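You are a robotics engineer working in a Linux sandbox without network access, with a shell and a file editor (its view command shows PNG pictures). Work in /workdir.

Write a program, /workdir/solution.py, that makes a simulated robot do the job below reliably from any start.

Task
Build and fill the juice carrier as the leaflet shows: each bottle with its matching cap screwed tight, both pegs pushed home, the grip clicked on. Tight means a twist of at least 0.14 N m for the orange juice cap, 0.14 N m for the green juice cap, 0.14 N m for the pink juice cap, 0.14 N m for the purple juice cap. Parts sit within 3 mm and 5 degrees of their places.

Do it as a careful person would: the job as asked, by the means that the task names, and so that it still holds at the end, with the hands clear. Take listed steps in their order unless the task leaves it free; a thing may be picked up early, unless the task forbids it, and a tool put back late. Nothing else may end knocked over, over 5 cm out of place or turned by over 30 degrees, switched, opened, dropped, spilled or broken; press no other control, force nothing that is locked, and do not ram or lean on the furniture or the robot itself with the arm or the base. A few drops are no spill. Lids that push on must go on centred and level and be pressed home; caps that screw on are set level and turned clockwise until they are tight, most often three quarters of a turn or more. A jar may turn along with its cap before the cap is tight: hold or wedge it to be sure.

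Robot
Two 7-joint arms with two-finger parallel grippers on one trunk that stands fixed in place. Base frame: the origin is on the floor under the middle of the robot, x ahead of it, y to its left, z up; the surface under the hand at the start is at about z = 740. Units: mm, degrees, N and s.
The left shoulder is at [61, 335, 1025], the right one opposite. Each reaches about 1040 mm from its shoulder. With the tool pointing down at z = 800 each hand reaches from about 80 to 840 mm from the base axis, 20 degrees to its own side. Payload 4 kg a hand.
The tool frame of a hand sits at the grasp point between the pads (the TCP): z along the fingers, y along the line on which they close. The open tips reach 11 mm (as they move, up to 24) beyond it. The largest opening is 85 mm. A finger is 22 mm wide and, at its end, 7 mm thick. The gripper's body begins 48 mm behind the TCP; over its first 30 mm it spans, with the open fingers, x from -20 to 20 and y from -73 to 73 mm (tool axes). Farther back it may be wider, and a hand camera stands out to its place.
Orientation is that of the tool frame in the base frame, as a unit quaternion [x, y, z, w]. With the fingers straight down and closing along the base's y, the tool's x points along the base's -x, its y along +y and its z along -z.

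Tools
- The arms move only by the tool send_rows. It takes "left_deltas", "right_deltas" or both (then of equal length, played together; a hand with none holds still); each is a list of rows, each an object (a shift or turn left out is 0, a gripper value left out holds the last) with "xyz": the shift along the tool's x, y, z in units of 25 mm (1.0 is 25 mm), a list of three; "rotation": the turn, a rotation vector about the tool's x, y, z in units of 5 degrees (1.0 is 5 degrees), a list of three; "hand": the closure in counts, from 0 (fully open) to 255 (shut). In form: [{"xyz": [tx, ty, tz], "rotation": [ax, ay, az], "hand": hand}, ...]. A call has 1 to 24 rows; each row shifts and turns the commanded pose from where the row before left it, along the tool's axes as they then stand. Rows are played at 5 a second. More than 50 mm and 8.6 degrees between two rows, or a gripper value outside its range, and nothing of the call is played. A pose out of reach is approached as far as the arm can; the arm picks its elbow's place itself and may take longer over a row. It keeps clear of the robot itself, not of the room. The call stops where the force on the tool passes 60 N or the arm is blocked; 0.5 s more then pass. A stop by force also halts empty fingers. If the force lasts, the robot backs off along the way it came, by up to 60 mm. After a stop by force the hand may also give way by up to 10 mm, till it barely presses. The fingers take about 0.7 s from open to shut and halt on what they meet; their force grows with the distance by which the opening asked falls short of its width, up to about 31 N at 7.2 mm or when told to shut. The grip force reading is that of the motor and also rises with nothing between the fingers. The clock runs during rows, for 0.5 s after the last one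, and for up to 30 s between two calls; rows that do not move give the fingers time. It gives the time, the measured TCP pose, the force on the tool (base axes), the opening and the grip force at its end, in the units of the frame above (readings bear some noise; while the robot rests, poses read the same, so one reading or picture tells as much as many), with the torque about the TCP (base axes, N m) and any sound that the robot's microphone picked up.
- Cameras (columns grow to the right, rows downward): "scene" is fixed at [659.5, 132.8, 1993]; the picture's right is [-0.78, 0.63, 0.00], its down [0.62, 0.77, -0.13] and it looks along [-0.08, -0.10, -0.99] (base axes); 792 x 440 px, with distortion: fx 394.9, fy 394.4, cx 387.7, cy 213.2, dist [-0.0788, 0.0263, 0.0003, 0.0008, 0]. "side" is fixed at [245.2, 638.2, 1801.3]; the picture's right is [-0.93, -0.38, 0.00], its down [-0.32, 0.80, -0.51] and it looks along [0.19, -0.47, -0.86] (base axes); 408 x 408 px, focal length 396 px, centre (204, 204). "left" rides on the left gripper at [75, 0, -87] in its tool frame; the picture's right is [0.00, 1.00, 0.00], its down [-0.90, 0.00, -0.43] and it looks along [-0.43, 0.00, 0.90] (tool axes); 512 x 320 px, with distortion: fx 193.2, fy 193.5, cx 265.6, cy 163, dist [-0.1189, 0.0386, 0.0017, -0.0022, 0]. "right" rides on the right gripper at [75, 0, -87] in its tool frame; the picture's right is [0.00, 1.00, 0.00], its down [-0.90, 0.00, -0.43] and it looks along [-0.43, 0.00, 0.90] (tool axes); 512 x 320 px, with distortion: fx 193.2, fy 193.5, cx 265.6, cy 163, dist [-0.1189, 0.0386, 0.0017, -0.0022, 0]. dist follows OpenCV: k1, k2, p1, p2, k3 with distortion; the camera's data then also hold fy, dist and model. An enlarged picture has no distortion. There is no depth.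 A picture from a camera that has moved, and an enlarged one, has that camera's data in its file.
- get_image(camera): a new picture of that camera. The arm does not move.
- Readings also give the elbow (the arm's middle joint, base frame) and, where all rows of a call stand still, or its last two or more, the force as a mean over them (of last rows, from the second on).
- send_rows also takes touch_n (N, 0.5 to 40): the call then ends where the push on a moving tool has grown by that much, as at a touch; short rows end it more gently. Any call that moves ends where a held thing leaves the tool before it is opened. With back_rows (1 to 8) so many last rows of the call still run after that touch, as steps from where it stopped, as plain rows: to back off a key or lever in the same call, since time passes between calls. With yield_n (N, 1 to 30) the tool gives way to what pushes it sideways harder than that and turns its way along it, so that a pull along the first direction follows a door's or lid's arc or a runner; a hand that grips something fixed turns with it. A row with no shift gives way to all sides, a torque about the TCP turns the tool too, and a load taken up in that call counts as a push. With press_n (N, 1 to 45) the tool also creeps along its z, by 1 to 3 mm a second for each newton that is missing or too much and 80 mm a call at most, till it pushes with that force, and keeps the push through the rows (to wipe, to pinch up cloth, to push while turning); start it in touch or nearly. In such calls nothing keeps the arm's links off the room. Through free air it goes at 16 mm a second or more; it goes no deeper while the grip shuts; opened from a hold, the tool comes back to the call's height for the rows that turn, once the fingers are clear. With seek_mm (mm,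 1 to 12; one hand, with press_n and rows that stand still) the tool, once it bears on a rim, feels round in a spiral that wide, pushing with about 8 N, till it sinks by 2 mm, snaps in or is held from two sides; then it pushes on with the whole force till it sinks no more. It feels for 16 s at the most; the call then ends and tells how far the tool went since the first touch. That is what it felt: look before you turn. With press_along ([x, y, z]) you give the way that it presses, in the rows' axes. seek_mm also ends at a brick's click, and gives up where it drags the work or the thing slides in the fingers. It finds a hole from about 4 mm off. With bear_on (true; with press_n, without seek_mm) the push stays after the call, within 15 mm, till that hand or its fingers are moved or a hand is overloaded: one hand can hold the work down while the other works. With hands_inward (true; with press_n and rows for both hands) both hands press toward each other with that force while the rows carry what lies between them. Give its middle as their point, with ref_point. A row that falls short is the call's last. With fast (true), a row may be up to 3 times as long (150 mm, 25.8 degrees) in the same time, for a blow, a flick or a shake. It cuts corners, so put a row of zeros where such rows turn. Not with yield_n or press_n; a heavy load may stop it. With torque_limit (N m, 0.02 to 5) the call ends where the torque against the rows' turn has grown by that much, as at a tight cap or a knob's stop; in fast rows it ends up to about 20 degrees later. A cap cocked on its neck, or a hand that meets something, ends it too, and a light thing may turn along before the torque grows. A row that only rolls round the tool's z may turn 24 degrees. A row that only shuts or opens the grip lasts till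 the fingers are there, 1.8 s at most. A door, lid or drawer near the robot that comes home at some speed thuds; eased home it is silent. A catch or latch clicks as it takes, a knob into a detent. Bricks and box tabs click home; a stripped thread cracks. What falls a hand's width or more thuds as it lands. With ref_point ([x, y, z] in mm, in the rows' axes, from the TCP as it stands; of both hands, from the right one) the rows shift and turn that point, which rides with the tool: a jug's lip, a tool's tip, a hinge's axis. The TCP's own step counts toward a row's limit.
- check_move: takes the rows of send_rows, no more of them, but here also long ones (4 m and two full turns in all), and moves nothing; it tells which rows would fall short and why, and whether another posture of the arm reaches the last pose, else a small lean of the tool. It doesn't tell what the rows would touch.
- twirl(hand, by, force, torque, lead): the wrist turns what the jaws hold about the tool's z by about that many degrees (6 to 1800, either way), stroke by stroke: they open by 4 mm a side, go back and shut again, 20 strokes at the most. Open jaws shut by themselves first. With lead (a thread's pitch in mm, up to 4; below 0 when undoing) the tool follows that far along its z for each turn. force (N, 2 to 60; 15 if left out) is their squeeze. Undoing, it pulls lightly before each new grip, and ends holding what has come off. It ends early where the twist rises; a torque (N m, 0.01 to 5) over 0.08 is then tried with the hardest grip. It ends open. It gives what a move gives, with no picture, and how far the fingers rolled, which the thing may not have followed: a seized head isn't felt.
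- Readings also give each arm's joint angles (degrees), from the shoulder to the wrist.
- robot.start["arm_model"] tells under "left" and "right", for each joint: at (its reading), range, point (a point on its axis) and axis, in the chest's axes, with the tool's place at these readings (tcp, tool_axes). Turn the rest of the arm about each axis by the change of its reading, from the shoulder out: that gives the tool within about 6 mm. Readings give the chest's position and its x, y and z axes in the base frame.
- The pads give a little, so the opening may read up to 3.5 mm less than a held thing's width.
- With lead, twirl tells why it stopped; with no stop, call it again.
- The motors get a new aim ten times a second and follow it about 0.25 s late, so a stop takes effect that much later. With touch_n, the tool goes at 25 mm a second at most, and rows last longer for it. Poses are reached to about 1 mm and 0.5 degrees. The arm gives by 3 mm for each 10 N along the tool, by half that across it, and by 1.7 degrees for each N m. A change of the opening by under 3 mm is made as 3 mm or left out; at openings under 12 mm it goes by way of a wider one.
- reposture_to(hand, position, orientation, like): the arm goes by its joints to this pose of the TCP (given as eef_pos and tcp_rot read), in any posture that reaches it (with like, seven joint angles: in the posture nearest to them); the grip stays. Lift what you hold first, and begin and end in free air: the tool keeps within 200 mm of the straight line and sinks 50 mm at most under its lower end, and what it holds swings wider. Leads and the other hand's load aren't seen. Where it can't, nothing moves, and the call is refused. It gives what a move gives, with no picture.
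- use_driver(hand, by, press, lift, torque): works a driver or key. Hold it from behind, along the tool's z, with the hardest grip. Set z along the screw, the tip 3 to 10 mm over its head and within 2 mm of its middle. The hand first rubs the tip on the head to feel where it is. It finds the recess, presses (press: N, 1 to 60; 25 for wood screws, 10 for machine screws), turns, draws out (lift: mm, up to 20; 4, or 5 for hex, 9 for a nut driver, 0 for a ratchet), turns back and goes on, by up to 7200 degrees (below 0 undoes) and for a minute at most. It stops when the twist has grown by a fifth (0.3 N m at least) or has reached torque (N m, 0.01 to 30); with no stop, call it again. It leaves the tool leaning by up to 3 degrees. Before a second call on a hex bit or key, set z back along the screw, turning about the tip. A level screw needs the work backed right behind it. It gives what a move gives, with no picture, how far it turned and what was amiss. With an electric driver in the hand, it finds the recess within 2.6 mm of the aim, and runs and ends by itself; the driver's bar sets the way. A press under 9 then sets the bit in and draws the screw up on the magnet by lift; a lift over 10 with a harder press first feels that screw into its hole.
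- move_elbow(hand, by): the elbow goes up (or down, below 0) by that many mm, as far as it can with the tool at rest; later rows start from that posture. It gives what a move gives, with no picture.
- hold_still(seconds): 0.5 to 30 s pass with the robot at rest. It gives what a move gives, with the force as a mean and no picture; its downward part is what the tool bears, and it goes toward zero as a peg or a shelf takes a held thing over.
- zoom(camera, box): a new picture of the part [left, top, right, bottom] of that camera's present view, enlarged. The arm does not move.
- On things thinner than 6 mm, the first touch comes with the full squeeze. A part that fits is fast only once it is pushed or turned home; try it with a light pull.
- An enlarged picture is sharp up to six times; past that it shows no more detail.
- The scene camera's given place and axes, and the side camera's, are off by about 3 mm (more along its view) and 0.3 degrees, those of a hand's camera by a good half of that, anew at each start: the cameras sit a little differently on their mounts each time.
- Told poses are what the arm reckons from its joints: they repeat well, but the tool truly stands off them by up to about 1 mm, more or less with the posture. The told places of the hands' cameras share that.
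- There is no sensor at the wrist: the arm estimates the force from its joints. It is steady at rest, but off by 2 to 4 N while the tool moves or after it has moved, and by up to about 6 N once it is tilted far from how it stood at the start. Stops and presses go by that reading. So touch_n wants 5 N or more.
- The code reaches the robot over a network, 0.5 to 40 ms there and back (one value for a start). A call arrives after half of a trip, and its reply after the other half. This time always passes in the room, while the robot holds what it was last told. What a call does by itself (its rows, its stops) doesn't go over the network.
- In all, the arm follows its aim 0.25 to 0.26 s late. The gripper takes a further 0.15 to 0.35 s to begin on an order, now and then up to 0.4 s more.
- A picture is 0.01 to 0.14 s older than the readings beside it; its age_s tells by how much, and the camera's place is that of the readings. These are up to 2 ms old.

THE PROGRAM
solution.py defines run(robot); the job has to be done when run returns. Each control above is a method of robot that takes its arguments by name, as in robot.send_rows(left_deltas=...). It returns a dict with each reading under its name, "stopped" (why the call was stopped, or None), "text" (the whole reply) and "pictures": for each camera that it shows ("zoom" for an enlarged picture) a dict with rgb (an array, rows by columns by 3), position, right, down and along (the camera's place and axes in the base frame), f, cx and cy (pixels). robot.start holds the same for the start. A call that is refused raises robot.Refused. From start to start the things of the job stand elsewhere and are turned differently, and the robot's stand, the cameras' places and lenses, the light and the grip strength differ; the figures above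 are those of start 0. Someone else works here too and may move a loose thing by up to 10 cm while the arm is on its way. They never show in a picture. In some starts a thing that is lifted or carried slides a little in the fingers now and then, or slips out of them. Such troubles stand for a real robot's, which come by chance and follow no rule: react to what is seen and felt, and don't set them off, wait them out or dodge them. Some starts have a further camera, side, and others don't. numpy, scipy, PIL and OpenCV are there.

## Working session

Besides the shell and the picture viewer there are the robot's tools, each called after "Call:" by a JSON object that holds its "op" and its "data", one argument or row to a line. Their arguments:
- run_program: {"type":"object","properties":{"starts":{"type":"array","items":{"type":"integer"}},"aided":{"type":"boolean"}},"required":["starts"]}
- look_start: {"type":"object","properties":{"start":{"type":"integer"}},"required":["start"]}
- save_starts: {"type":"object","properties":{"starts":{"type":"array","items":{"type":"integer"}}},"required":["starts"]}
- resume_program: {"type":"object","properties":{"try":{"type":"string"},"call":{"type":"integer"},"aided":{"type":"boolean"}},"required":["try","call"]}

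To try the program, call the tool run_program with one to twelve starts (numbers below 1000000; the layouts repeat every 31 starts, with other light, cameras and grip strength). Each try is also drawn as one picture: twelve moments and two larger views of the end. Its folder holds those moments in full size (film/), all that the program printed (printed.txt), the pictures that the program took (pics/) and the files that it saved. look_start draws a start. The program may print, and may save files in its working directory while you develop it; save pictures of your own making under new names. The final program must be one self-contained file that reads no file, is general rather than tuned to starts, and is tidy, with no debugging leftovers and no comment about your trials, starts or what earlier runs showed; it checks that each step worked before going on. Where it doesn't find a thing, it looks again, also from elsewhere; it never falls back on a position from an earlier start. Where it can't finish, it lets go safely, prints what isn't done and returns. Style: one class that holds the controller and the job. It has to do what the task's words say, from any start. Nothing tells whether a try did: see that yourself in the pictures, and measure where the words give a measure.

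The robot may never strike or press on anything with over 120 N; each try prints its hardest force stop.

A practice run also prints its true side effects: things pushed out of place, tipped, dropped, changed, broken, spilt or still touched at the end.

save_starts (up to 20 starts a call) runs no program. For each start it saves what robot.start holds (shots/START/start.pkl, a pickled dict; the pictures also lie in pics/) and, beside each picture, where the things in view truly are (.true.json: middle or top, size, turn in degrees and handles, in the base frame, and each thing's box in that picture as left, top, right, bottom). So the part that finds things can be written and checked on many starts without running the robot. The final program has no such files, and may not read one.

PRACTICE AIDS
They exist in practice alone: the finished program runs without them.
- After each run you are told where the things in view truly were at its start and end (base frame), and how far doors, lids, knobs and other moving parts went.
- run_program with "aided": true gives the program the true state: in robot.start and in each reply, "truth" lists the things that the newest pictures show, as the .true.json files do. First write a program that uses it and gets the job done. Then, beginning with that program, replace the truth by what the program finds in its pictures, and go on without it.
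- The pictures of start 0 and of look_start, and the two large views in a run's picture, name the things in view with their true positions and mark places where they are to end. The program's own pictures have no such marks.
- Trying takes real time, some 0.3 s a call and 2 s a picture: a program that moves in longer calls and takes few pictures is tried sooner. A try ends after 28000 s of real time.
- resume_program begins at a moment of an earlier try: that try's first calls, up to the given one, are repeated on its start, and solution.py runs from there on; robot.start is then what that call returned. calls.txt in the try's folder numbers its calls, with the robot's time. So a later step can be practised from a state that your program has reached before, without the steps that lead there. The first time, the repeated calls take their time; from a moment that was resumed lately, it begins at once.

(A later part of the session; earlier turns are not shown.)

```bash
cd /workdir && cat src/a_core.py
```

```text
"""Builds and fills the juice carrier.

Lengths are in mm, angles in degrees, forces in N. A pose is a 4x4 matrix in the robot's base frame.
"""
import contextlib
import functools
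import itertools
import operator

import cv2
import numpy as np
from scipy.ndimage import gaussian_filter, map_coordinates
from scipy.optimize import least_squares
from scipy.spatial import ConvexHull, cKDTree
from scipy.spatial.transform import Rotation

X, Y, Z = np.eye(3)
inv, norm = np.linalg.inv, np.linalg.norm
rank = operator.itemgetter(0)          # options are tuples that begin with their cost or score


# ------------------------------------------------------------------ poses

def frame(position=(0, 0, 0), yaw=0.0):
    c, s = np.cos(np.radians(yaw)), np.sin(np.radians(yaw))
    return np.array([[c, -s, 0, position[0]], [s, c, 0, position[1]], [0, 0, 1, position[2]], [0, 0, 0, 1]], float)


def turn(rotvec):
    pose = np.eye(4)
    pose[:3, :3] = cv2.Rodrigues(np.radians(np.asarray(rotvec, float)))[0]
    return pose


def apply(pose, points):
    return np.asarray(points, float) @ pose[:3, :3].T + pose[:3, 3]


def swing(a, b):
    """The shortest turn that takes direction a to direction b."""
    return turn(unit(np.cross(a, b)) * np.degrees(np.arctan2(norm(np.cross(a, b)), np.dot(a, b))))


def about(point, pose):
    return frame(point) @ pose @ frame(np.negative(point))


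def place_of(pose):
    return pose[:3, 3]


def yaw_of(pose):
    return np.degrees(np.arctan2(pose[1, 0] - pose[0, 1], pose[0, 0] + pose[1, 1]))


def rotvec_of(pose):
    return Rotation.from_matrix(pose[:3, :3]).as_rotvec(degrees=True)


def moved(pose, axes, step):
    """The pose after a shift (step[:3]) and a turn (step[3:]) in the given axes."""
    return axes @ frame(step[:3]) @ turn(step[3:]) @ inv(axes) @ pose


def unit(v):
    return v / np.maximum(norm(v, axis=-1, keepdims=True), 1e-9)


def wrap(angle, period=360):
    return (angle + period / 2) % period - period / 2


# ------------------------------------------------------------------ shapes

def box(x, y, z):
    return np.array(list(itertools.product(x, y, z)), float)


def plate(outline, thickness):
    return np.array([(x, y, z) for x, z in outline for y in (-thickness / 2, thickness / 2)], float)


def ring(radius, z, half=0.0, n=24):
    """A circle, or with half > 0 a square with corners of that radius."""
    angle = (np.arange(n) + 0.5) * 2 * np.pi / n
    c, s = np.cos(angle), np.sin(angle)
    r = radius / np.cos(np.pi / n / 1.5)
    return np.c_[r * c + half * np.sign(c), r * s + half * np.sign(s), np.full(n, z)]


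def mirrored(*pieces, axis=0):
    return [piece * (1 - 2 * np.eye(3)[axis] * flip) for piece in pieces for flip in (0, 1)]


def side_marks(distance, half, low, high, yaws):
    """Upright rectangles on the sides that face in those directions."""
    return [apply(frame(yaw=yaw), box((distance,), (-half, half), (low, high))[[0, 2, 3, 1]]) for yaw in yaws]


def edge_rows(a, b, n1, n2, spacing):
    """Points along an edge, each with the edge's direction and the normals of its two faces."""
    n = max(1, int(norm(b - a) / spacing))
    return [[a + (b - a) * (t + 0.5) / n, unit(b - a), n1, n2] for t in range(n)]


def hull_edges(hull, spacing):
    rows = []
    for i, neighbours in enumerate(hull.neighbors):
        for j in neighbours[neighbours > i]:
            n1, n2 = hull.equations[i, :3], hull.equations[j, :3]
            if n1 @ n2 < 0.9999:
                rows += edge_rows(*hull.points[np.intersect1d(hull.simplices[i], hull.simplices[j])], n1, n2, spacing)
    return np.array(rows)


def hull_skin(hull, spacing):
    """Points all over the surface, about that far apart."""
    points = []
    for a, b, c in hull.points[hull.simplices]:
        n = int(1.5 * max(norm(b - a), norm(c - a)) / spacing) + 1
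        u, v = np.triu_indices(n + 1)
        points.append(a + np.outer(u, b - a) / n + np.outer(n - v, c - a) / n)
    points = np.vstack(points)
    return points[np.unique(np.floor(points / spacing), axis=0, return_index=True)[1]]


def shape(*pieces, marks=(), spacing=3.0, bevel=0.5, bare=()):
    """A body made of convex pieces, each given by its corner points, with flat marks given by their corners.

    The pieces whose numbers are in bare do not have the body's colour.
    """
    hulls = [ConvexHull(piece) for piece in pieces]
    planes = [np.unique(hull.equations.round(5), axis=0) for hull in hulls]
    edges = []
    for k, hull in enumerate(hulls):
        rows = hull_edges(hull, spacing)
        for other in planes[:k] + planes[k + 1:]:
            rows = rows[(rows[:, 0] @ other[:, :3].T + other[:, 3]).max(1) > 0.4]
        edges.append(rows)
    for mark in marks:
        normal = unit(np.cross(mark[1] - mark[0], mark[2] - mark[1]))
        edges += [edge_rows(mark[k - 1], mark[k], normal, normal, spacing) for k in range(len(mark))]
    corners = np.vstack(pieces)
    return {"pieces": pieces, "planes": planes, "edges": np.vstack(edges), "bevel": bevel, "corners": corners,
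            "bare": bare,
            "skin": np.vstack([hull_skin(hull, 2 * spacing) for hull in hulls]),
            "bounds": np.array([corners.min(0), corners.max(0)]), "middle": (corners.min(0) + corners.max(0)) / 2}


def skins(bodies):
    return np.vstack([apply(pose, model["skin"]) for model, pose in bodies])


@functools.cache
def gripper_boxes(gap):
    """The gripper with its camera and wrist, as boxes (lowest and highest corner) in the tool frame."""
    h = gap / 2
    tip = np.sqrt(57.15 ** 2 - (h - 5.5) ** 2) - 33
    knuckle = 64 + 0.22 * h
    finger = [[(-11, h, tip - 7), (11, h + 7.5, tip)], [(-11, h, tip - 40), (11, h + 14, tip - 7)],
              [(-18, h, -60), (18, h + 14, tip - 38)]]
    depths, widths = np.linspace(tip - 41, -62, 6), np.linspace(min(h + 28, knuckle), knuckle, 6)
    finger += [[(-14, h, depths[k + 1]), (14, widths[k + 1], depths[k])] for k in range(5)]
    other = [[(a[0], -b[1], a[2]), (b[0], -a[1], b[2])] for a, b in finger]
    body = [[(-14, -knuckle, -80), (14, knuckle, -62)], [(-20, -43, -100), (20, 43, -48)],
            [(-54, -14, -122), (0, 14, -80)], [(0, -14, -130), (102, 14, -78)],
            [(-38, -22, -150), (38, 22, -92)], [(-22, -38, -150), (22, 38, -92)],
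            [(0, -45, -172), (80, 45, -140)], [(-44, -44, -355), (44, 44, -140)]]
    return np.array(finger + other + body, float)


def lowest_point(tool, gap):
    boxes = gripper_boxes(gap)
    return (apply(tool, boxes.mean(1))[:, 2] - (boxes[:, 1] - boxes[:, 0]) / 2 @ np.abs(tool[2, :3])).min()


def box_distance(points, bounds):
    """Smallest distance from the points to the boxes; below zero where a point is inside."""
    if not len(points):
        return np.inf
    beyond = np.abs(points[:, None] - bounds.mean(1)) - (bounds[:, 1] - bounds[:, 0]) / 2
    return (norm(np.maximum(beyond, 0), axis=2) + np.minimum(beyond.max(2), 0)).min()


# ------------------------------------------------------------------ pictures

def as_camera(picture, correction=np.eye(4)):
    """A picture with its camera's pose."""
    pose = frame(picture["position"])
    pose[:3, :3] = Rotation.from_matrix(np.c_[picture["right"], picture["down"], picture["along"]]).as_matrix()
    return {**picture, "pose": correction @ pose}


def as_view(picture, correction=np.eye(4)):
    """A picture with its camera's pose, its tones on a logarithmic scale, and its colours against its grey parts."""
    mixing = np.array([[0.25, 0.25, 0.25], [1, 0, -1], [-0.6, 1.2, -0.6]])
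    tones = cv2.transform(np.log(cv2.GaussianBlur(picture["rgb"].astype(np.float32), (0, 0), 1.0) + 25), mixing)
    some = tones[::4, ::4].reshape(-1, 3)
    chroma = norm(some[:, 1:], axis=1)
    grey = np.median(some[chroma <= max(0.25, chroma.min())], axis=0)
    light, u, v = [tones[..., k] - grey[k] for k in range(3)]
    return {**as_camera(picture, correction), "tones": tones, "covers": [], "paints": {},
            "colours": (np.degrees(np.arctan2(v, u)), np.hypot(u, v), light), "vacant": np.ones_like(light)}


def project(view, points):
    p = apply(inv(view["pose"]), points)
    depth = np.maximum(p[..., 2], 1.0)
    x, y = p[..., 0] / depth, p[..., 1] / depth
    if "dist" in view:
        k1, k2, p1, p2, _ = view["dist"]
        r2 = x * x + y * y
        k = 1 + k1 * r2 + k2 * r2 * r2
        x, y = x * k + 2 * p1 * x * y + p2 * (r2 + 2 * x * x), y * k + p1 * (r2 + 2 * y * y) + 2 * p2 * x * y
    return np.stack([view["cx"] + view["f"] * x, view["cy"] + view.get("fy", view["f"]) * y], -1) - 0.5


def point_under(view, uv, height):
    """The point at that height which the pixel shows."""
    flat = (np.array(uv, float) + 0.5 - (view["cx"], view["cy"])) / (view["f"], view.get("fy", view["f"]))
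    flat = cv2.undistortPoints(flat[None, None], np.eye(3), np.array(view.get("dist", np.zeros(5)), float))[0, 0]
    eye, ray = place_of(view["pose"]), view["pose"][:3, :3] @ (*flat, 1)
    return eye + ray * (height - eye[2]) / min(ray[2], -0.1)


def sample(image, uv):
    uv = uv.astype(np.float32)
    return cv2.remap(image, uv[..., 0], uv[..., 1], cv2.INTER_LINEAR, borderMode=cv2.BORDER_REPLICATE)


def hidden(points, eye, model, pose):
    """Which of the points the body hides from the eye."""
    back = inv(pose)
    start = apply(back, points)
    way = apply(back, eye) - start
    result = np.zeros(len(points), bool)
    for planes in model["planes"]:
        offset, rate = start @ planes[:, :3].T + planes[:, 3], way @ planes[:, :3].T
        t = -offset / np.where(np.abs(rate) < 1e-9, 1e-9, rate)
        enter = np.where(rate <= -1e-9, t, 0).max(1).clip(0)
        leave = np.where(rate > -1e-9, t, 1).min(1).clip(None, 1)
        result |= enter < leave
    return result


def unhidden(points, eye, bodies):
    shown = np.ones(len(points), bool)
    for model, pose in bodies:
        shown[shown] = ~hidden(points[shown], eye, model, pose)
    return shown


def visible_edges(view, model, pose, others):
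    """Points and directions of the outline and the sharp edges that the picture should show."""
    eye = place_of(view["pose"])
    point = apply(pose, model["edges"][:, 0])
    along, n1, n2 = (model["edges"][:, 1:] @ pose[:3, :3].T).transpose(1, 0, 2)
    sight = unit(eye - point)
    f1, f2, bend = (n1 * sight).sum(1), (n2 * sight).sum(1), (n1 * n2).sum(1)
    outline = f1 * f2 <= 0
    keep = outline | ((f1 > 0.12) & (f2 > 0.12) & ((bend < 0.5) | (bend > 0.9999)))
    keep &= np.abs((along * sight).sum(1)) < 0.98
    outward = unit(n1 + n2)
    across = unit(np.cross(along, sight))
    across *= np.sign((across * outward).sum(1))[:, None]
    point = point + model["bevel"] * (np.where(outline[:, None], across, outward) - (n1 + n2) / (1 + bend)[:, None])
    point, along, outward = point[keep], along[keep], outward[keep]
    uv = project(view, point)
    height, width = view["rgb"].shape[:2]
    keep = (uv > 3).all(1) & (uv < (width - 4, height - 4)).all(1) & ((point - eye) @ view["pose"][:3, 2] > 20)
    lifted = point + (0.5 * model["bevel"] + 0.3) * outward
    keep[keep] = unhidden(lifted[keep], eye, [(model, pose), *others, *view["covers"]])
    return point[keep], along[keep]


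def edge_profiles(view, point, along, reach):
    """Strength of the picture's edges on a line across each model edge, in half pixels."""
    uv = project(view, point)
    tangent = unit(project(view, point + 0.1 * along) - uv)
    normal = tangent[:, ::-1] * (1, -1)
    line = uv[:, None] + np.arange(-reach - 1, reach + 1.1, 0.5)[None, :, None] * normal[:, None]
    tones = sum(sample(view["tones"], line + s * tangent[:, None]) for s in (-2, 0, 2)) / 3
    return uv, normal, norm(tones[:, 4:] - tones[:, :-4], axis=2) / 2


def nearest_peaks(strength, expected, window):
    """Offset (pixels) and worth (0 to 1) of the best edge near the expected offset on each line."""
    middle = strength.shape[1] // 2
    left, centre, right = strength[:, :-2], strength[:, 1:-1], strength[:, 2:]
    offset = (np.arange(1, strength.shape[1] - 1) - middle) / 2
    offset = offset + 0.25 * (left - right) / np.minimum(left - 2 * centre + right, -1e-9)
    worth = np.where((centre >= left) & (centre > right), centre / (centre + 0.03), 0)
    best = (worth * np.exp(-0.5 * ((offset - expected[:, None]) / window).clip(-9, 9) ** 2)).argmax(1)
    rows = np.arange(len(best))
    return np.where(worth[rows, best] > 0, offset[rows, best], middle), worth[rows, best]


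def best_step(flow, strength, state, scatter, rng):
    """Random search, coarse to fine, for the step that puts most model edges on picture edges."""
    pick = rng.permutation(len(flow))[:300]
    flow, worth = flow[pick], (strength / (strength + 0.03))[pick].astype(np.float32)
    middle = worth.shape[1] // 2
    steps = np.vstack([np.zeros(6), 1.2 * scatter * rng.standard_normal((3000, 6))])
    size = scatter * norm(flow, axis=1).mean()
    for shrink in (0.35, 0.17, 0.08, 0.04, 0.02):
        blur = max(0.7, 0.8 * shrink * size)
        table = cv2.GaussianBlur(cv2.dilate(worth, np.ones((1, 2 * int(blur) + 1))), (0, 1), 1.5 * blur)
        table -= table.mean(1, keepdims=True)
        table[:, [0, -1]] = 0
        index = np.rint(middle + 2 * steps @ flow.T).astype(int).clip(0, 2 * middle)
        score = table[np.arange(len(flow)), index].mean(1) - 0.002 * ((steps + state) ** 2).sum(1)
        elite = steps[np.argsort(-score)[:30]]
        steps = np.vstack([elite, np.repeat(elite, 25, 0) + shrink * scatter * rng.standard_normal((750, 6))])
    return elite[0]


def fit(model, pose, views, spread, axes=None, others=()):
    """The pose near the given one at which the model's edges lie on the pictures' edges.

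    spread is the expected error, as shifts and turns in the given axes (the body's own if left out).
    The result's support is the share of the edges that were found.
    """
    axes = pose if axes is None else axes
    spread = np.asarray(spread, float)
    rng = np.random.default_rng(0)
    state = np.zeros(6)
    for scatter in (1.0, 0.3, 0.0, 0.0):
        now = moved(pose, axes, state * spread)
        nudges = [moved(pose, axes, (state + 0.01 * e) * spread) @ inv(now) for e in np.eye(6)]
        parts = []
        for view in views:
            point, along = visible_edges(view, model, now, others)
            if len(point):
                uv = project(view, point)
                flow = np.stack([project(view, apply(nudge, point)) - uv for nudge in nudges], 2) / 0.01
                parts.append((view, point, along, flow))
        if sum(len(part[1]) for part in parts) < 12:
            return {"pose": pose, "support": 0.0, "count": 0, "matches": []}
        reach = int(min(70, 6 + 2.5 * scatter * max(norm(part[3], axis=(1, 2)).mean() for part in parts)))
        probes = [edge_profiles(view, point, along, reach) for view, point, along, _ in parts]
        flow = np.vstack([np.einsum("nk,nkj->nj", probe[1], part[3]) for probe, part in zip(probes, parts)])
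        strength = np.vstack([probe[2] for probe in probes])
        step = best_step(flow, strength, state, scatter, rng) if scatter else np.zeros(6)
        for window in (2.0, 1.5, 1.0, 1.0, 1.0):
            found, worth = nearest_peaks(strength, flow @ step, window)
            weight = 0.5 * worth ** 2 / (1 + ((found - flow @ step) / (0.7 * window)) ** 2) ** 2
            step = np.linalg.solve(flow.T @ (flow * weight[:, None]) + np.eye(6), flow.T @ (weight * found) - state)
        state = state + step
    hit = (np.abs(found - flow @ step) < 1.0) & (worth > 0.25)
    cuts = np.cumsum([len(part[1]) for part in parts])[:-1]
    matches = [(part[0], apply(inv(now), part[1]), probe[0] + f[:, None] * probe[1], probe[1], w)
               for part, probe, f, w in zip(parts, probes, np.split(found, cuts), np.split(weight, cuts))]
    return {"pose": moved(pose, axes, state * spread), "support": hit.mean(), "count": len(hit), "matches": matches}


def fit_twice(model, pose, views, near, far, axes=None, others=()):
    """The fit with the near spread, unless the one with the far spread is clearly better."""
    near, far = [fit(model, pose, views, spread, axes, others) for spread in (near, far)]
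    return far if far["support"] > near["support"] + 0.12 else near
```

```bash
cd /workdir && cat src/c_parts.py src/z.py src/y.py
```

```text
# ------------------------------------------------------------------ the robot and the kit

TABLE = 740.0
SIDE = {"left": 1, "right": -1}
OTHER = {"left": "right", "right": "left"}
SHOULDER = np.array([61.0, 335.0, 1025.0])
WRIST = 309.5                  # from the TCP back to the wrist's middle
ARM_SPAN = (262.0, 724.0)      # from the shoulder to the wrist
UPPER_ARM, FOREARM = 421.0, 314.5
EASY_TWIST = 15.0              # the last joint's angle from which it can turn equally far both ways
DOWN = np.diag([-1.0, 1, -1, 1])

# Poses of the tool from which its camera sees the origin.
SIGHTS = [frame(yaw=yaw) @ turn(lean * Y) @ DOWN @ frame(yaw=spin) @ frame(np.negative(spot))
          for yaw in range(0, 360, 30) for lean in (15, 35, 55) for spin in range(0, 360, 60)
          for spot in ((0, 0, 180), (-110, 0, 140), (0, 140, 150), (0, -140, 150))]

# Each model has its origin in the middle of its underside; boards lie along x.
MODELS = {
    "base": shape(box((-71.5, 71.5), (-72.9, 72.9), (0, 12)), *mirrored(
        box((63.3, 71.5), (-72.9, 72.9), (12, 78)),
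        *mirrored(box((57.6, 63.3), (4.3, 58.9), (12, 78)), box((57.6, 63.3), (65.6, 72.9), (12, 78)),
                  box((3.5, 57.6), (4.5, 7.5), (12, 20)), box((3.5, 6.5), (7.5, 59), (12, 20)), axis=1))),
    "slat": shape(box((-63, 63), (-3, 3), (0, 30)), spacing=2.0),
    "divider": shape(box((-58, 58), (-3, 3), (0, 30)), *mirrored(box((4.5, 58), (-3, 3), (30, 60))), spacing=2.0),
    "handle": shape(*mirrored(box((3.5, 63), (-4, 4), (0, 30)),
                              plate([(39.7, 139), (60.9, 139), (55.9, 165), (39.7, 165)], 8)),
                    box((-63, 63), (-4, 4), (30, 43.5)), box((-49, 49), (-4, 4), (43.5, 53)),
                    plate([(-63, 53), (63, 53), (63, 128), (60.9, 139), (-60.9, 139), (-63, 128)], 8),
                    plate([(-55.9, 165), (55.9, 165), (52, 185), (-52, 185)], 8), bevel=0.8),
    "peg": shape(box((-8.75, 8.75), (-7.9, 7.9), (0, 15.8)),
                 np.vstack([ring(3.9, -8.75, n=16), ring(3.9, -27, n=16), ring(2.1, -29.5, n=16)])[:, ::-1] + 7.9 * Z,
                 spacing=1.5, bevel=1.1),
    "grip": shape(box((-38, 38), (-9, 9), (16, 20)), *mirrored(box((-38, 38), (4.7, 9), (0, 16)), axis=1),
                  spacing=2.0, bevel=1.1),
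    "bottle": shape(np.vstack([ring(10, 0, 12.5, 32), ring(10, 1.5, 14, 32), ring(10, 83.5, 14, 32), ring(14.85, 100)]),
                    np.vstack([ring(14.85, 100), ring(14.85, 117.4)]),
                    marks=side_marks(24.1, 16.7, 43, 73, (0, 90, 180, 270)), bare=(1,)),
    "cap": shape(np.vstack([ring(18.2, 0, n=48), ring(18.2, 14, n=48)]), marks=[ring(15.2, 0, n=48)[::-1]],
                 spacing=2.0, bevel=0.9),
    "rack": shape(box((-52, 52), (-158, 60), (0, 12)), *mirrored(
        *[box((0, 50), (y + s * 4, y + s * 9), (12, 22)) for y in range(-140, 1, 35) for s in (-1, 1)],
        *[box((0, 50), (40 + s * 5, 40 + s * 10), (12, 34)) for s in (-1, 1)]), spacing=4.0),
    "leaflet": shape(np.vstack([box((0, 170), (-210, 210), (0,)), box((148,), (-210, 210), (257,))]), spacing=8.0),
}
SYMMETRY = {"leaflet": 360, "rack": 360, "base": 180, "slat": 180, "divider": 180, "handle": 180,
            "peg": 360, "grip": 180, "bottle": 90, "cap": 30}

# The ranges of hue, chroma and lightness of each thing's colour, measured against the table's grey.
WOOD = ((3, 16), (0.3, 0.8), (-0.9, 0.5))
BROWN = ((-14, 1), (0.2, 0.6), (-2, -0.2))
PAINTS = {
    "base": WOOD, "plain slat": WOOD, "divider": WOOD, "handle": WOOD, "rack": BROWN, "peg": BROWN,
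    "green slat": ((70, 112), (0.2, 2), (-2, 0.3)),
    "grip": ((-200, 200), (-1, 0.15), (-2, -0.44)),
    "leaflet": ((-200, 200), (-1, 0.25), (0.15, 2)),
    "orange cap": ((-4, 16), (0.85, 3), (-1, 0.5)), "orange bottle": ((-2, 22), (0.45, 3), (-0.6, 0.5)),
    "green cap": ((78, 112), (0.35, 3), (-1, 0.5)), "green bottle": ((28, 62), (0.25, 3), (-1, 0.5)),
    "pink cap": ((-66, -44), (0.35, 3), (-0.5, 0.5)), "pink bottle": ((-41, -15), (0.25, 3), (-0.5, 0.5)),
    "purple cap": ((-145, -104), (0.25, 3), (-1, 0.5)), "purple bottle": ((-100, -64), (0.14, 3), (-1, 0.2)),
}

# Where the boards stand across the rack.
RACK_SLOTS = {"green slat 1": -140, "plain slat 1": -105, "green slat 2": -70, "plain slat 2": -35,
              "divider": 0, "handle": 40}

# The leaflet's view from above, in the frame of the carrier's base.
CELLS = {"purple": (-32, 33.2), "pink": (32, 33.2), "orange": (-32, -33.2), "green": (32, -33.2)}
WALL = 71.5                    # from the middle to the outside of a wall with a peg hole
PEG_SEAT = np.array([80.25, 0, 52.3])
PEGS = ("peg 1", "peg 2")
CAP_HEIGHT = 106.0             # of a tight cap's rim over its bottle's foot
TIGHT = 0.2                    # N m: the twist asked for, with a margin
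KIT = ["leaflet", "base", "rack", *RACK_SLOTS, *[f"{colour} {kind}" for kind in ("cap", "bottle") for colour in CELLS],
       *PEGS, "grip"]


def kind_of(name):
    return next(word for word in name.split() if word in MODELS)


def model_of(name):
    return MODELS[kind_of(name)]


def sort_of(name):
    """The name without the number that tells two of a sort apart."""
    return name.rstrip(" 12")


def paint_of(name):
    return PAINTS[sort_of(name)]


def yaws_of(name):
    """The turns in which a thing is searched for. The leaflet faces the robot."""
    if name == "leaflet":
        return np.arange(-30, 31, 6)
    return np.arange(0, SYMMETRY[kind_of(name)], {"cap": 30, "bottle": 15, "peg": 15}.get(kind_of(name), 9))


def grasp(point, width, opening, yaw=0, pitch=0, roll=0, inset=7, cost=0.0, skew=0):
    """A hold with the pads on a point of a thing, that far (inset) from the finger tips.

    At yaw 0 the fingers come from above and close along the thing's y, with the camera on its -x side;
    pitch leans the hand towards +x. With roll the hand tips a board over in its slot, about the board's x,
    and with skew it turns a small thing on the table as the fingers close.
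    "pose" is the tool's pose relative to the held thing, "pick" relative to the thing as it stands.
    """
    tip = gripper_boxes(width)[0, 1, 2]
    pose = frame(point, yaw) @ turn(pitch * Y) @ DOWN @ frame((inset - tip) * Z)
    return {"pose": pose, "pick": moved(pose, frame((*point[:2], 5)), (0, 0, 0, roll, 0, skew)), "width": width,
            "opening": opening + 2 * (point[2] - 5) * abs(np.radians(roll)), "slack": 3 + abs(skew) / 4,
            "cost": cost + (pitch / 30) ** 2 + (roll / 4) ** 2 + (skew / 15) ** 2}


def low_grasp(width, opening, yaw, pitch, x=0.0, skew=0):
    """A hold on a low thing, with the finger tips just over the table."""
    height = 2.5 + 6 * np.cos(np.radians(pitch)) + 11 * abs(np.sin(np.radians(pitch)))
    return grasp((x, 0, height), width, opening, yaw, pitch, inset=6, skew=skew)


def bar_grasp(yaw, slant, spin, back):
    """A level hold on the handle's top bar, with the lower finger in the hand hole."""
    pose = frame(175 * Z, yaw + slant) @ turn(90 * Y) @ turn(spin * Z) @ frame(-back * Z)
    return {"pose": pose, "pick": pose, "width": 20, "opening": 30, "slack": 3, "cost": (slant / 18) ** 2 + back - 14}


LEANS = (0, 15, -15, 30, -30, 45, -45)
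GRASPS = {
    "base": [grasp((64.5 * side, y, 66), 14, 40, yaw, pitch, inset=14, cost=abs(y) / 40)
             for side in (-1, 1) for y in (0, 28, -28) for yaw in (90, 270) for pitch in LEANS],
    "slat": [grasp((0, 0, 30 - depth / 2), 6, 16, yaw, 0, roll, depth / 2, (16 - depth) / 8)
             for yaw in (0, 180) for roll in (0, 5, -5) for depth in (16, 10)],
    "divider": [grasp((43 * side, 0, 53), 6, 16, 90 - 90 * side, pitch, roll)
                for side in (-1, 1) for pitch in (0, 10, 20) for roll in (0, 4, -4, 8, -8)],
    "handle": [bar_grasp(yaw, slant, spin, back) for yaw in (90, 270) for spin in (90, 270)
               for slant, back in ((0, 14), (14, 14), (-14, 14), (28, 14), (-28, 14), (0, 20))],
    "bottle": [grasp((0, 0, 110), 28, 60, yaw, pitch, inset=8) for yaw in range(0, 360, 30) for pitch in LEANS],
    "cap": [low_grasp(37, 62, yaw, 0) for yaw in range(0, 360, 30)],
    "peg": [low_grasp(16, 40, 180, pitch, 5) for pitch in (-28, -36)],
    "grip": [{**grasp((0, 0, 14), 18, 42, yaw, pitch, inset=6), "slack": 1.5}      # on its side it is 2 mm wider
             for yaw in (0, 180) for pitch in LEANS],
}


# Holds that only serve to move a thing to another place on the table.
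ROUGH_GRASPS = {
    **GRASPS,
    "cap": [low_grasp(37, 62, yaw, pitch) for yaw in range(0, 360, 20) for pitch in (0, 12, 24, 36)],
    "peg": [low_grasp(width, width + 30, yaw, pitch, x, skew) for pitch in (0, 20, -20, 35, 45, 55)
            for width, yaw, x in ((16, 0, 0), (16, 180, 0), (38, 90, -10), (38, 270, -10))
            for skew in ((0, 15, -15, 30, -30) if width == 16 else (0,))],
    "grip": GRASPS["grip"] + [low_grasp(width, opening, yaw + side, pitch, 0, skew) for side in (0, 180)
                              for width, opening, yaw, skews in ((18, 60, 0, (0, 20, -20, 35, -35)), (76, 85, 90, (0,)))
                              for pitch in (0, 20, -20, 35, 45, 55) for skew in skews],
}

# Lines on which a fallen part can be pinched: a point, the direction, the width, and the pads' least depth past it.
PINCH_LINES = {
    "slat": [((x, 0, 15), Z, 30, 1.5) for x in (-40, 40)]
    + [((x, 0, z), Y, 6, 1.5) for x in (-40, 0, 40) for z in (8, 22)],
    "divider": [((x, 0, 30), Z, 60, 1.5) for x in (-25, 25)]
    + [((x, 0, z), Y, 6, 1.5) for x in (-43, 43) for z in (8, 52)],
    "bottle": [((0, 0, 55), Y, 47, 8)],
    "cap": [((0, 0, 7), Y, 37, 1.5)],
    "peg": [((0, 0, 7.9), Y, 16, -2.5)],
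    "grip": [((0, 0, 10), X, 76, -2.5), ((0, 0, 12), Y, 18, 1.5)],
}

# The turns that leave a part looking the same, and those onto a side on which it can be laid on its way up.
SAME_TURNS = {"slat": [180 * X], "peg": [90 * X, 180 * X, 270 * X], "bottle": [90 * Z],
              "cap": [yaw * Z for yaw in range(15, 180, 15)]}
SIDE_TURNS = {"grip": [90 * X, -90 * X], "cap": [90 * Y, -90 * Y], "bottle": [90 * Y, -90 * Y],
              "slat": [90 * X, -90 * X], "divider": [90 * X, -90 * X]}


def same_poses(name, pose):
    turns = [] if name.startswith("green slat") else SAME_TURNS.get(kind_of(name), [])
    return [pose, *[pose @ about(model_of(name)["middle"], turn(rotvec)) for rotvec in turns]]


@functools.cache
def pinches(kind):
    """Holds from all sides, for a part that has fallen."""
    holds = []
    for (point, axis, width, least), pitch, yaw, inset, aside in itertools.product(
            PINCH_LINES[kind], range(0, 360, 15), (0, 180), (-2.5, 1.5, 3.5, 8, 14), (0, 7.5, -7.5)):
        tip = gripper_boxes(width)[0, 1, 2]
        pose = frame(point) @ swing(Y, axis) @ turn(pitch * Y) @ frame((0, 0, inset - tip), yaw) @ frame(aside * X)
        if inset >= least and box_distance(apply(inv(pose), MODELS[kind]["skin"][::2]), gripper_boxes(width + 6)) > 2:
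            holds.append({"pose": pose, "pick": pose, "width": width, "opening": min(85, width + 13), "slack": 4,
                          "cost": abs(aside) / 8 + max(0, 8 - inset) / 3})
    return holds


class Probe(Dev):
    stop_before = "divider"
    def rel(self, hand, label):
        T = self.reading.get("truth") or []
        name = self.held[hand][0]
        b = [t for t in T if t["name"] == "carrier base"]; s = [t for t in T if t["name"] == sort_of(name)]
        if not b or not s: return log("   REL", label, "no truth")
        s = min(s, key=lambda t: norm(np.array(t["centre"]) - place_of(self.pose(name))))
        B = true_pose(b[0])
        if abs(wrap(yaw_of(B) - yaw_of(self.pose("base")))) > 90: B = B @ frame(yaw=180)
        own = apply(inv(self.pose("base")) @ self.pose(name), 15 * Z)
        log("   REL", label, "true", apply(inv(B), s["centre"]).round(1), "tilt", s.get("tilt"), "own", own.round(1), "base err", place_of(inv(B) @ self.pose("base")).round(1),
            "slat err", (B[:3, :3].T @ (apply(self.pose(name), 15 * Z) - s["centre"])).round(1), "camx", (inv(B) @ self.tool(hand))[0, 0].round(1))
    def follow(self, hand, poses, gap=None, **options):
        ease = traceback.extract_stack()[-2].name == "ease_in"
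        if ease: self.rel(hand, "before")
        r = super().follow(hand, poses, gap, **options)
        if ease: self.rel(hand, "after ")
        return r


def run(robot):
    Probe(robot).run()


def run(robot):
    print(os.getcwd())
    make(robot).run()
```

```bash
cd /workdir && cat src/dev.py | head -180 && ls runs | tail -20
```

```text
# ================================================================== development only
import pickle, os, time, glob, traceback
TRUE = {"carrier base": "base", "cross divider": "divider", "handle board": "handle", "mango juice bottle": "orange bottle",
        "lime juice bottle": "green bottle", "guava juice bottle": "pink bottle", "grape juice bottle": "purple bottle",
        "orange juice cap": "orange cap", "green juice cap": "green cap", "pink juice cap": "pink cap", "purple juice cap": "purple cap"}

def true_pose(t):
    return frame(t["centre"], t["yaw"]) @ frame((10.25 * (t["name"] == "locking peg"), 0, -t["size"][2] / 2))

def log(*a):
    with open("log.txt", "a") as f: print(*a, file=f)

def slim(view):
    return {k: v for k, v in view.items() if k not in ("tones", "colours", "paints", "vacant", "covers")}

class Dev(CarrierJob):
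    n = 0
    ncalls = 0
    stop_before = None
    def call(self, control, **a):
        self.ncalls += 1
        r = super().call(control, **a)
        odd = [l for l in r["text"].split("\n") if not l.startswith(("clock", "left_", "right_", "chest", "picture", "stopped")) and l.strip() and "joints allow" not in l and "stops so far" not in l]
        if control == "reposture_to": log(f"   [{self.ncalls}] reposture", a["hand"], np.round(a["like"]), r[a["hand"] + "_joint angles"], r["stopped"], odd)
        if control == "twirl": log(f"   [{self.ncalls}] twirl", a["by"], r["stopped"], r.get("fingers rolled"), r[a["hand"] + "_moment"])
        if control == "send_rows":
            hands = [h for h in SIDE if h + "_deltas" in a]
            if len(hands) == 2 or "press_n" in a: log(f"   [{self.ncalls}] press", [(r[h + "_eef_pos"], r[h + "_wrist_force"], r[h + "_moment"][2]) for h in hands])
            if r["stopped"] or odd:
                log(f"   [{self.ncalls}]", str(r["stopped"])[:150].replace("the force on the tool changed by as much as was asked", "TOUCH")[:90], str(odd)[:200], [r[h + "_joint angles"] for h in hands] if "touch_n" not in a else "")
        if r.get("truth") and a.get("camera") == "scene" and control == "get_image": self.truth = r["truth"]
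        return r

    def set_gap(self, hand, gap):
        super().set_gap(hand, gap)
        if gap == 0: log(f"   [{self.ncalls}] shut {hand}", self.gap(hand), self.force(hand))

    def lower(self, hand, goal, *a, **k):
        r = super().lower(hand, goal, *a, **k)
        log(f"   [{self.ncalls}] lower short {r:.1f}", self.force(hand))
        return r

    def squeeze(self, hand, home):
        r = super().squeeze(hand, home)
        log(f"   [{self.ncalls}] squeeze short {r:.1f}")
        return r

    def take(self, hand, name, hold, *a):
        log(f"   take {name} {hand}", tool_numbers(hand, self.pose(name) @ hold["pick"]).round(), posture(hand, self.pose(name) @ hold["pick"]).round())
        super().take(hand, name, hold, *a)

    def watch(self, *a):
        ok = super().watch(*a)
        if not ok: log("!! no observer")
        return ok

    def calibrate(self, hand):
        super().calibrate(hand)
        e = inv(frame(place_of(self.mount[hand]))) @ self.mount_error[hand] @ frame(place_of(self.mount[hand]))
        log("   calibrated", hand, place_of(e).round(1), rotvec_of(e).round(2), place_of(self.pose("base")).round(1))

    def overview(self):
        c = self.ncalls
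        v = super().overview()
        self.n += 1
        cv2.imwrite(f"f{self.n:03d}_top.jpg", v["rgb"][:, :, ::-1])
        if not os.path.exists("top.pkl") and not self.built: pickle.dump({"view": slim(v), "truth": getattr(self, "truth", [])}, open("top.pkl", "wb"))
        self.finds = [f"  f{self.n:03d} top({self.ncalls - c}):"]
        return v

    def found(self, name, view, pose, merit, anywhere):
        old = self.things.get(name)
        if pose is None: return
        d = 999 if old is None else norm(place_of(old) - place_of(pose))
        self.finds.append(f"{'?' * anywhere}{name[:2]}{name.split()[-1][0]} {merit:.2f}" + (f" AT {place_of(pose).round().astype(int).tolist()} {yaw_of(pose):.0f} d{d:.0f}" if d > 6 else ""))

    def survey(self, name):
        self.finds = []
        try: super().survey(name)
        finally:
            log(*self.finds)
            self.tell()

    def tell(self):
        now = {}
        for t in getattr(self, "truth", []):
            k = t["name"]
            while k in now: k += "+"
            now[k] = (*[int(v) for v in t["centre"]], int(t["yaw"]), t.get("tilt"))
        old = getattr(self, "told", {})
        ch = [f"{k} {v}" for k, v in now.items() if k in old and (norm(np.subtract(v[:3], old[k][:3])) > 1.5 or abs(wrap(v[3] - old[k][3])) > 1 or v[4] != old[k][4])]
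        if ch: log("  truth:", "; ".join(ch))
        self.told = now

    def picture(self, camera, *a, **k):
        v = super().picture(camera, *a, **k)
        if camera in SIDE:
            v["grippers"] = [((round(self.gap(camera)), 16), self.tool(camera)), ((round(self.gap(OTHER[camera])),), self.tool(OTHER[camera]))]
        return v

    def draw(self, name, views, res):
        ims = []
        for view in views:
            im = cv2.resize(view["rgb"], None, fx=2, fy=2, interpolation=cv2.INTER_CUBIC).copy()
            for v, P, uv, n, w in res["matches"] if res else []:
                if v is view:
                    q = project(view, apply(res["pose"], P))
                    for a, b, nn, ww in zip(q, uv, n, w):
                        ok = abs((a - b) @ nn) < 1 and ww > 0.01
                        cv2.circle(im, tuple(int(round(t * 16)) for t in (a + 0.5) * 2 - 0.5), 18, (0, 255, 255) if ok else (255, 0, 0), -1, cv2.LINE_AA, 4)
            ims.append(cv2.resize(im, (1024, 640)))
        self.n += 1
        cv2.imwrite(f"f{self.n:03d}_{name.replace(' ', '_')}.jpg", np.hstack(ims)[:, :, ::-1])

    def dump(self, **k):
        with open(f"f{self.n:03d}.pkl", "wb") as f:
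            pickle.dump({**k, "views": [slim(v) for v in k["views"]], "things": dict(self.things), "held": dict(self.held), "tools": {h: self.tool(h) for h in SIDE}, "gaps": {h: self.gap(h) for h in SIDE}}, f)

    def hunted(self, name, views, spot, res):
        if views: self.draw("hunt " + name, views, res)
        self.dump(name=name, views=views, spot=spot, new=res and res["pose"], truth=getattr(self, "truth", []))
        log(f"  f{self.n:03d} HUNT {name} at {spot.round()} views {len(views)}:", res and f"sup {res['support']:.2f}/{res['count']} col {res['share']:.2f} mid {apply(res['pose'], model_of(name)['middle']).round(1)} up {res['pose'][2, :3].round(2)}", f"cpu {time.process_time():.0f}")

    def seen(self, name, views, res):
        self.draw(name, views, res)
        old = self.pose(name)
        self.dump(name=name, views=views, old=old, new=res["pose"])
        who = traceback.extract_stack()[-2].name
        who = traceback.extract_stack()[-4].name if who == "refine" else who
        c = frame(model_of(name)["middle"])
        d = inv(old @ c) @ res["pose"] @ c
        if who == "check_load":
            t = self.tool(next(h for h in SIDE if self.held[h] and self.held[h][0] == name)) @ frame(16 * Z)
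            d = inv(t) @ res["pose"] @ inv(old) @ t
        log(f"  f{self.n:03d} {who}{len(views)} {name}: sup {res['support']:.2f}/{res['count']} col {res.get('share', -1):.2f} at {place_of(res['pose']).round(1)} {yaw_of(res['pose']):.1f} d {place_of(d).round(1)} {rotvec_of(d).round(1)}")

    def state(self):
        s = {k: v for k, v in self.__dict__.items() if k not in ("robot", "lens", "last_tones", "tiles")}
        s["last_tones"], s["tiles"] = None, {}
        s["reading"] = {k: v for k, v in self.reading.items() if k != "pictures"}
        s["lens"] = {c: {**slim(l), "rgb": np.zeros(l["rgb"].shape[:2] + (0,))} for c, l in self.lens.items()}
        return s

    def mark(self, label):
        log(f"== {label} call {self.ncalls} clock {self.reading['clock']} real {time.time() - T0:.0f} cpu {time.process_time():.0f}")
        with open(f"state_{self.reading['clock']:.1f}_{self.ncalls}.pkl", "wb") as f:
            pickle.dump(self.state(), f)

    def attempt(self, title, action):
        self.mark(title)
        if title == self.stop_before: raise SystemExit
        def loud():
            try: action()
            except Exception as e:
                log("!!", title, repr(e))
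                if not isinstance(e, (Setback, self.robot.Refused)):
                    log(traceback.format_exc()); raise Setback("BUG " + repr(e))
                raise
        return super().attempt(title, loud)

T0 = time.time()

def make(robot):
    if robot.start["clock"] == 0: return Dev(robot)
    files = [f for f in glob.glob("/workdir/runs/*/state_*.pkl") if abs(float(f.split("_")[-2]) - robot.start["clock"]) < 6]
    for f in sorted(files, key=lambda f: (round(abs(float(f.split("_")[-2]) - robot.start["clock"])), -os.path.getmtime(f))):
        s = pickle.load(open(f, "rb"))
        if all(norm(np.subtract(s["reading"][k], robot.start[k])) < 3 for k in ("left_eef_pos", "right_eef_pos")):
            job = Dev.__new__(Dev)
            job.__dict__.update(s); job.robot = robot; job.reading.update(robot.start); job.stop_before = None
            log("resumed", f)
            return job
    raise RuntimeError("no state")
044_start3110
044_start4030
044_start5585
044_start6206
044_start937
045_start12404
045_start15511
045_start18612
045_start21713
045_start24814
045_start27915
045_start31016
045_start3110
045_start62017
045_start7132
045_start93018
045_start9303
046_start21713
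046_start31016
046_start7132
```

```bash
cd /workdir && for r in runs/046_*; do echo == $r; grep -E "REL|does not|slipped" $r/log.txt | cut -c1-220; done
```

```text
== runs/046_start21713
!! placing the base RuntimeError('the purple bottle slipped out of the fingers')
!! placing the base RuntimeError('the purple bottle slipped out of the fingers')
   REL before true [ 0.3 63.1 94. ] tilt 0 own [ 0.1 63.  95.3] base err [ 0.1  1.1 -0.7] slat err [-0.2  1.1  0.6] camx -1.0
   REL after  true [ 1.  61.8 88. ] tilt 0 own [ 0.3 62.5 88.6] base err [-0.1  0.1 -0.7] slat err [-1.   0.8 -0.1] camx -1.0
   REL before true [  0.9 -62.4  94. ] tilt 0 own [  0.6 -62.7  94.6] base err [-0.1  0.7 -1.1] slat err [-0.4  0.4 -0.5] camx -1.0
   REL after  true [  0.9 -62.4  87. ] tilt 0 own [  0.8 -62.3  88. ] base err [-0.1  0.7 -1.1] slat err [-0.1  0.8 -0.1] camx -1.0
   REL before true [ 1.3 62.8 93. ] tilt 0 own [ 0.6 62.2 94.1] base err [ 0.6  0.7 -0.9] slat err [-0.4  0.1  0.1] camx -1.0
   REL after  true [ 0.1 62.1 87. ] tilt 0 own [ 0.4 62.3 87.8] base err [-0.6 -0.  -0.9] slat err [-0.6  0.2 -0.2] camx -1.0
   REL before true [ -0.1 -62.1  94. ] tilt 0 own [ -0.1 -61.7  94.8] base err [ 0.1  0.7 -1.1] slat err [ 0.3  1.1 -0.2] camx -1.0
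   REL after  true [  0.9 -62.4  87. ] tilt 0 own [ -0.3 -62.6  88. ] base err [ 1.4  1.4 -1.1] slat err [ 0.4  1.2 -0. ] camx -1.0
== runs/046_start31016
   REL before true [ 0.2 62.4 94. ] tilt 1 own [-0.5 62.3 94.5] base err [ 0.3  0.  -0.4] slat err [ 0.3 -0.   0. ] camx 1.0
   REL after  true [-0.9 62.4 88. ] tilt 0 own [-0.5 62.6 88. ] base err [ 0.3  0.  -0.4] slat err [ 0.3  0.3 -0.5] camx 1.0
   REL before true [ -1.  -61.8  94. ] tilt 0 own [ -0.6 -62.3  94.8] base err [ 0.3  0.3 -0.8] slat err [ 1.2 -0.1  0. ] camx 1.0
   REL after  true [ -1.3 -62.8  90. ] tilt 2 own [ -0.4 -62.7  90.9] base err [ 0.3  0.3 -0.8] slat err [1.7 0.4 0.1] camx 1.0
   REL before true [ -3.2 -62.3  85. ] tilt 12 own [ -0.9 -61.5  84. ] base err [ 0.1 -0.7 -0.8] slat err [ 2.8  0.1 -1.7] camx 1.0
   REL after  true [ -1.3 -62.8  79. ] tilt 13 own [ -0.2 -61.6  78.6] base err [ 1.  -0.9 -0.8] slat err [ 2.6  0.3 -1.2] camx 1.0
   REL before true [ -4.6 -63.2  63. ] tilt 32 own [ -0.9 -63.2  59. ] base err [ 1.3  0.  -0.8] slat err [ 4.4  0.  -4.7] camx 1.0
   REL after  true [ -3.4 -62.5  58. ] tilt 32 own [ -0.5 -61.9  53.9] base err [ 2.2 -0.3 -0.8] slat err [ 4.4  0.3 -4.8] camx 1.0
   REL before true [-13.8 -62.6  89. ] tilt 42 own [  0.4 -62.2  94.5] base err [ 0.5 -0.  -0.6] slat err [14.7  0.4  4.9] camx 1.0
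   REL after  true [-13.8 -62.6  82. ] tilt 42 own [  0.4 -61.9  88. ] base err [ 0.5 -0.  -0.6] slat err [14.8  0.7  5.4] camx 1.0
   REL before true [-13.8 -62.6  70. ] tilt 41 own [  0.2 -62.1  75.3] base err [ 0.5 -0.  -0.6] slat err [14.5  0.5  4.7] camx 1.0
   REL after  true [-15.  -63.3  64. ] tilt 41 own [  0.6 -63.   70. ] base err [-0.5  0.3 -0.6] slat err [15.2  0.6  5.4] camx 1.0
   REL before true [-16.7 -61.8  69. ] tilt 41 own [ -1.3 -61.   74.5] base err [-0.5  0.3 -0.6] slat err [14.9  1.1  4.8] camx 1.0
   REL after  true [-16.4 -60.8  64. ] tilt 41 own [ -1.  -60.5  69.7] base err [-0.5  0.3 -0.6] slat err [15.   0.6  5. ] camx 1.0
   REL before true [-14.8 -62.3  86. ] tilt 42 own [ -0.3 -62.1  94.8] base err [ 0.1  0.2 -0.7] slat err [14.8  0.4  8.1] camx 1.0
   REL after  true [-15.  -63.3  80. ] tilt 42 own [ -0.  -62.7  88.3] base err [ 0.1  0.2 -0.7] slat err [15.3  0.8  7.6] camx 1.0
   REL before true [-15.  -63.3  69. ] tilt 43 own [ -0.4 -63.1  77.6] base err [ 0.1  0.2 -0.7] slat err [14.9  0.4  7.9] camx 1.0
   REL after  true [-13.8 -62.6  65. ] tilt 42 own [  0.3 -61.9  73.2] base err [ 0.1  0.2 -0.7] slat err [14.5  0.9  7.5] camx 1.0
   REL before true [-14.1 -63.6  70. ] tilt 42 own [  0.2 -62.9  78.5] base err [ 0.1  0.2 -0.7] slat err [14.6  0.8  7.8] camx 1.0
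   REL after  true [-13.8 -62.6  65. ] tilt 42 own [  1.1 -61.3  73.3] base err [-0.2 -0.8 -0.7] slat err [14.9  0.6  7.6] camx 1.0
!! plain slat 2 RuntimeError('the plain slat 2 does not go in')
   REL before true [ -0.2 -62.4  94. ] tilt 0 own [  0.2 -62.6  94.3] base err [-0.4  0.2 -0.4] slat err [ 0.3 -0.  -0.1] camx 1.0
   REL after  true [  0.8 -62.6  87. ] tilt 0 own [  0.  -62.9  87.8] base err [-0.1  1.2 -0.4] slat err [-0.5  0.9  0.4] camx 1.0
   REL before true [-0.5 63.6 95. ] tilt 1 own [-0.1 62.7 94.8] base err [-0.2  0.4 -0.4] slat err [-0.1 -0.6 -0.6] camx 1.0
   REL after  true [-0.8 62.6 88. ] tilt 0 own [ 0.3 63.  88.5] base err [-0.5 -0.6 -0.4] slat err [ 0.3 -0.3  0.1] camx 1.0
   REL before true [  1.3 -60.7  94. ] tilt 0 own [  0.3 -61.4  94.8] base err [ 0.3  0.2 -0.7] slat err [-0.5 -0.5  0.1] camx 1.0
   REL after  true [  0.8 -62.6  88. ] tilt 0 own [  0.5 -61.8  88. ] base err [-0.  -0.8 -0.7] slat err [-0.   0.  -0.7] camx 1.0
== runs/046_start7132
   REL before true [ 2.3 62.5 94. ] tilt 0 own [ 0.2 62.1 94.8] base err [ 0.4  0.3 -0.3] slat err [-2.  -0.1  0.4] camx -1.0
   REL after  true [ 2.3 62.5 92. ] tilt 2 own [-0.3 62.8 92.4] base err [ 0.4  0.3 -0.3] slat err [-2.4  0.6  0. ] camx -1.0
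   REL before true [ 3.2 62.3 97. ] tilt 2 own [ 0.3 61.9 97.5] base err [ 0.4  0.3 -0.3] slat err [-2.8 -0.1  0.1] camx -1.0
   REL after  true [ 0.3 63.1 91. ] tilt 2 own [-0.3 62.  91.5] base err [-1.5  0.8 -0.3] slat err [-2.4 -0.2  0.1] camx -1.0
   REL before true [ -0.3 -63.1  95. ] tilt 0 own [ -0.1 -62.7  94.9] base err [ 0.6 -0.5 -1.1] slat err [ 0.7 -0.  -1.2] camx -1.0
   REL after  true [ -0.1 -62.1  87. ] tilt 0 own [  0.2 -62.3  87.8] base err [ 0.6 -0.5 -1.1] slat err [ 0.7 -0.6 -0.3] camx -1.0
   REL before true [ 0.1 62.1 94. ] tilt 0 own [-0.4 62.  94.8] base err [ 0.8  0.1 -1.1] slat err [ 0.6  0.1 -0.3] camx -1.0
   REL after  true [ 0.8 60.9 87. ] tilt 0 own [ 0.1 62.3 88. ] base err [ 0.5 -0.9 -1.1] slat err [ 0.1  0.6 -0.1] camx -1.0
   REL before true [ -0.1 -62.1  95. ] tilt 0 own [ -0.4 -61.3  95. ] base err [ 0.5 -0.5 -1.2] slat err [ 0.1  0.3 -1.2] camx -1.0
   REL after  true [  0.9 -62.4  88. ] tilt 0 own [  0.3 -62.5  88.3] base err [ 0.8  0.5 -1.2] slat err [ 0.1  0.4 -0.9] camx -1.0
```

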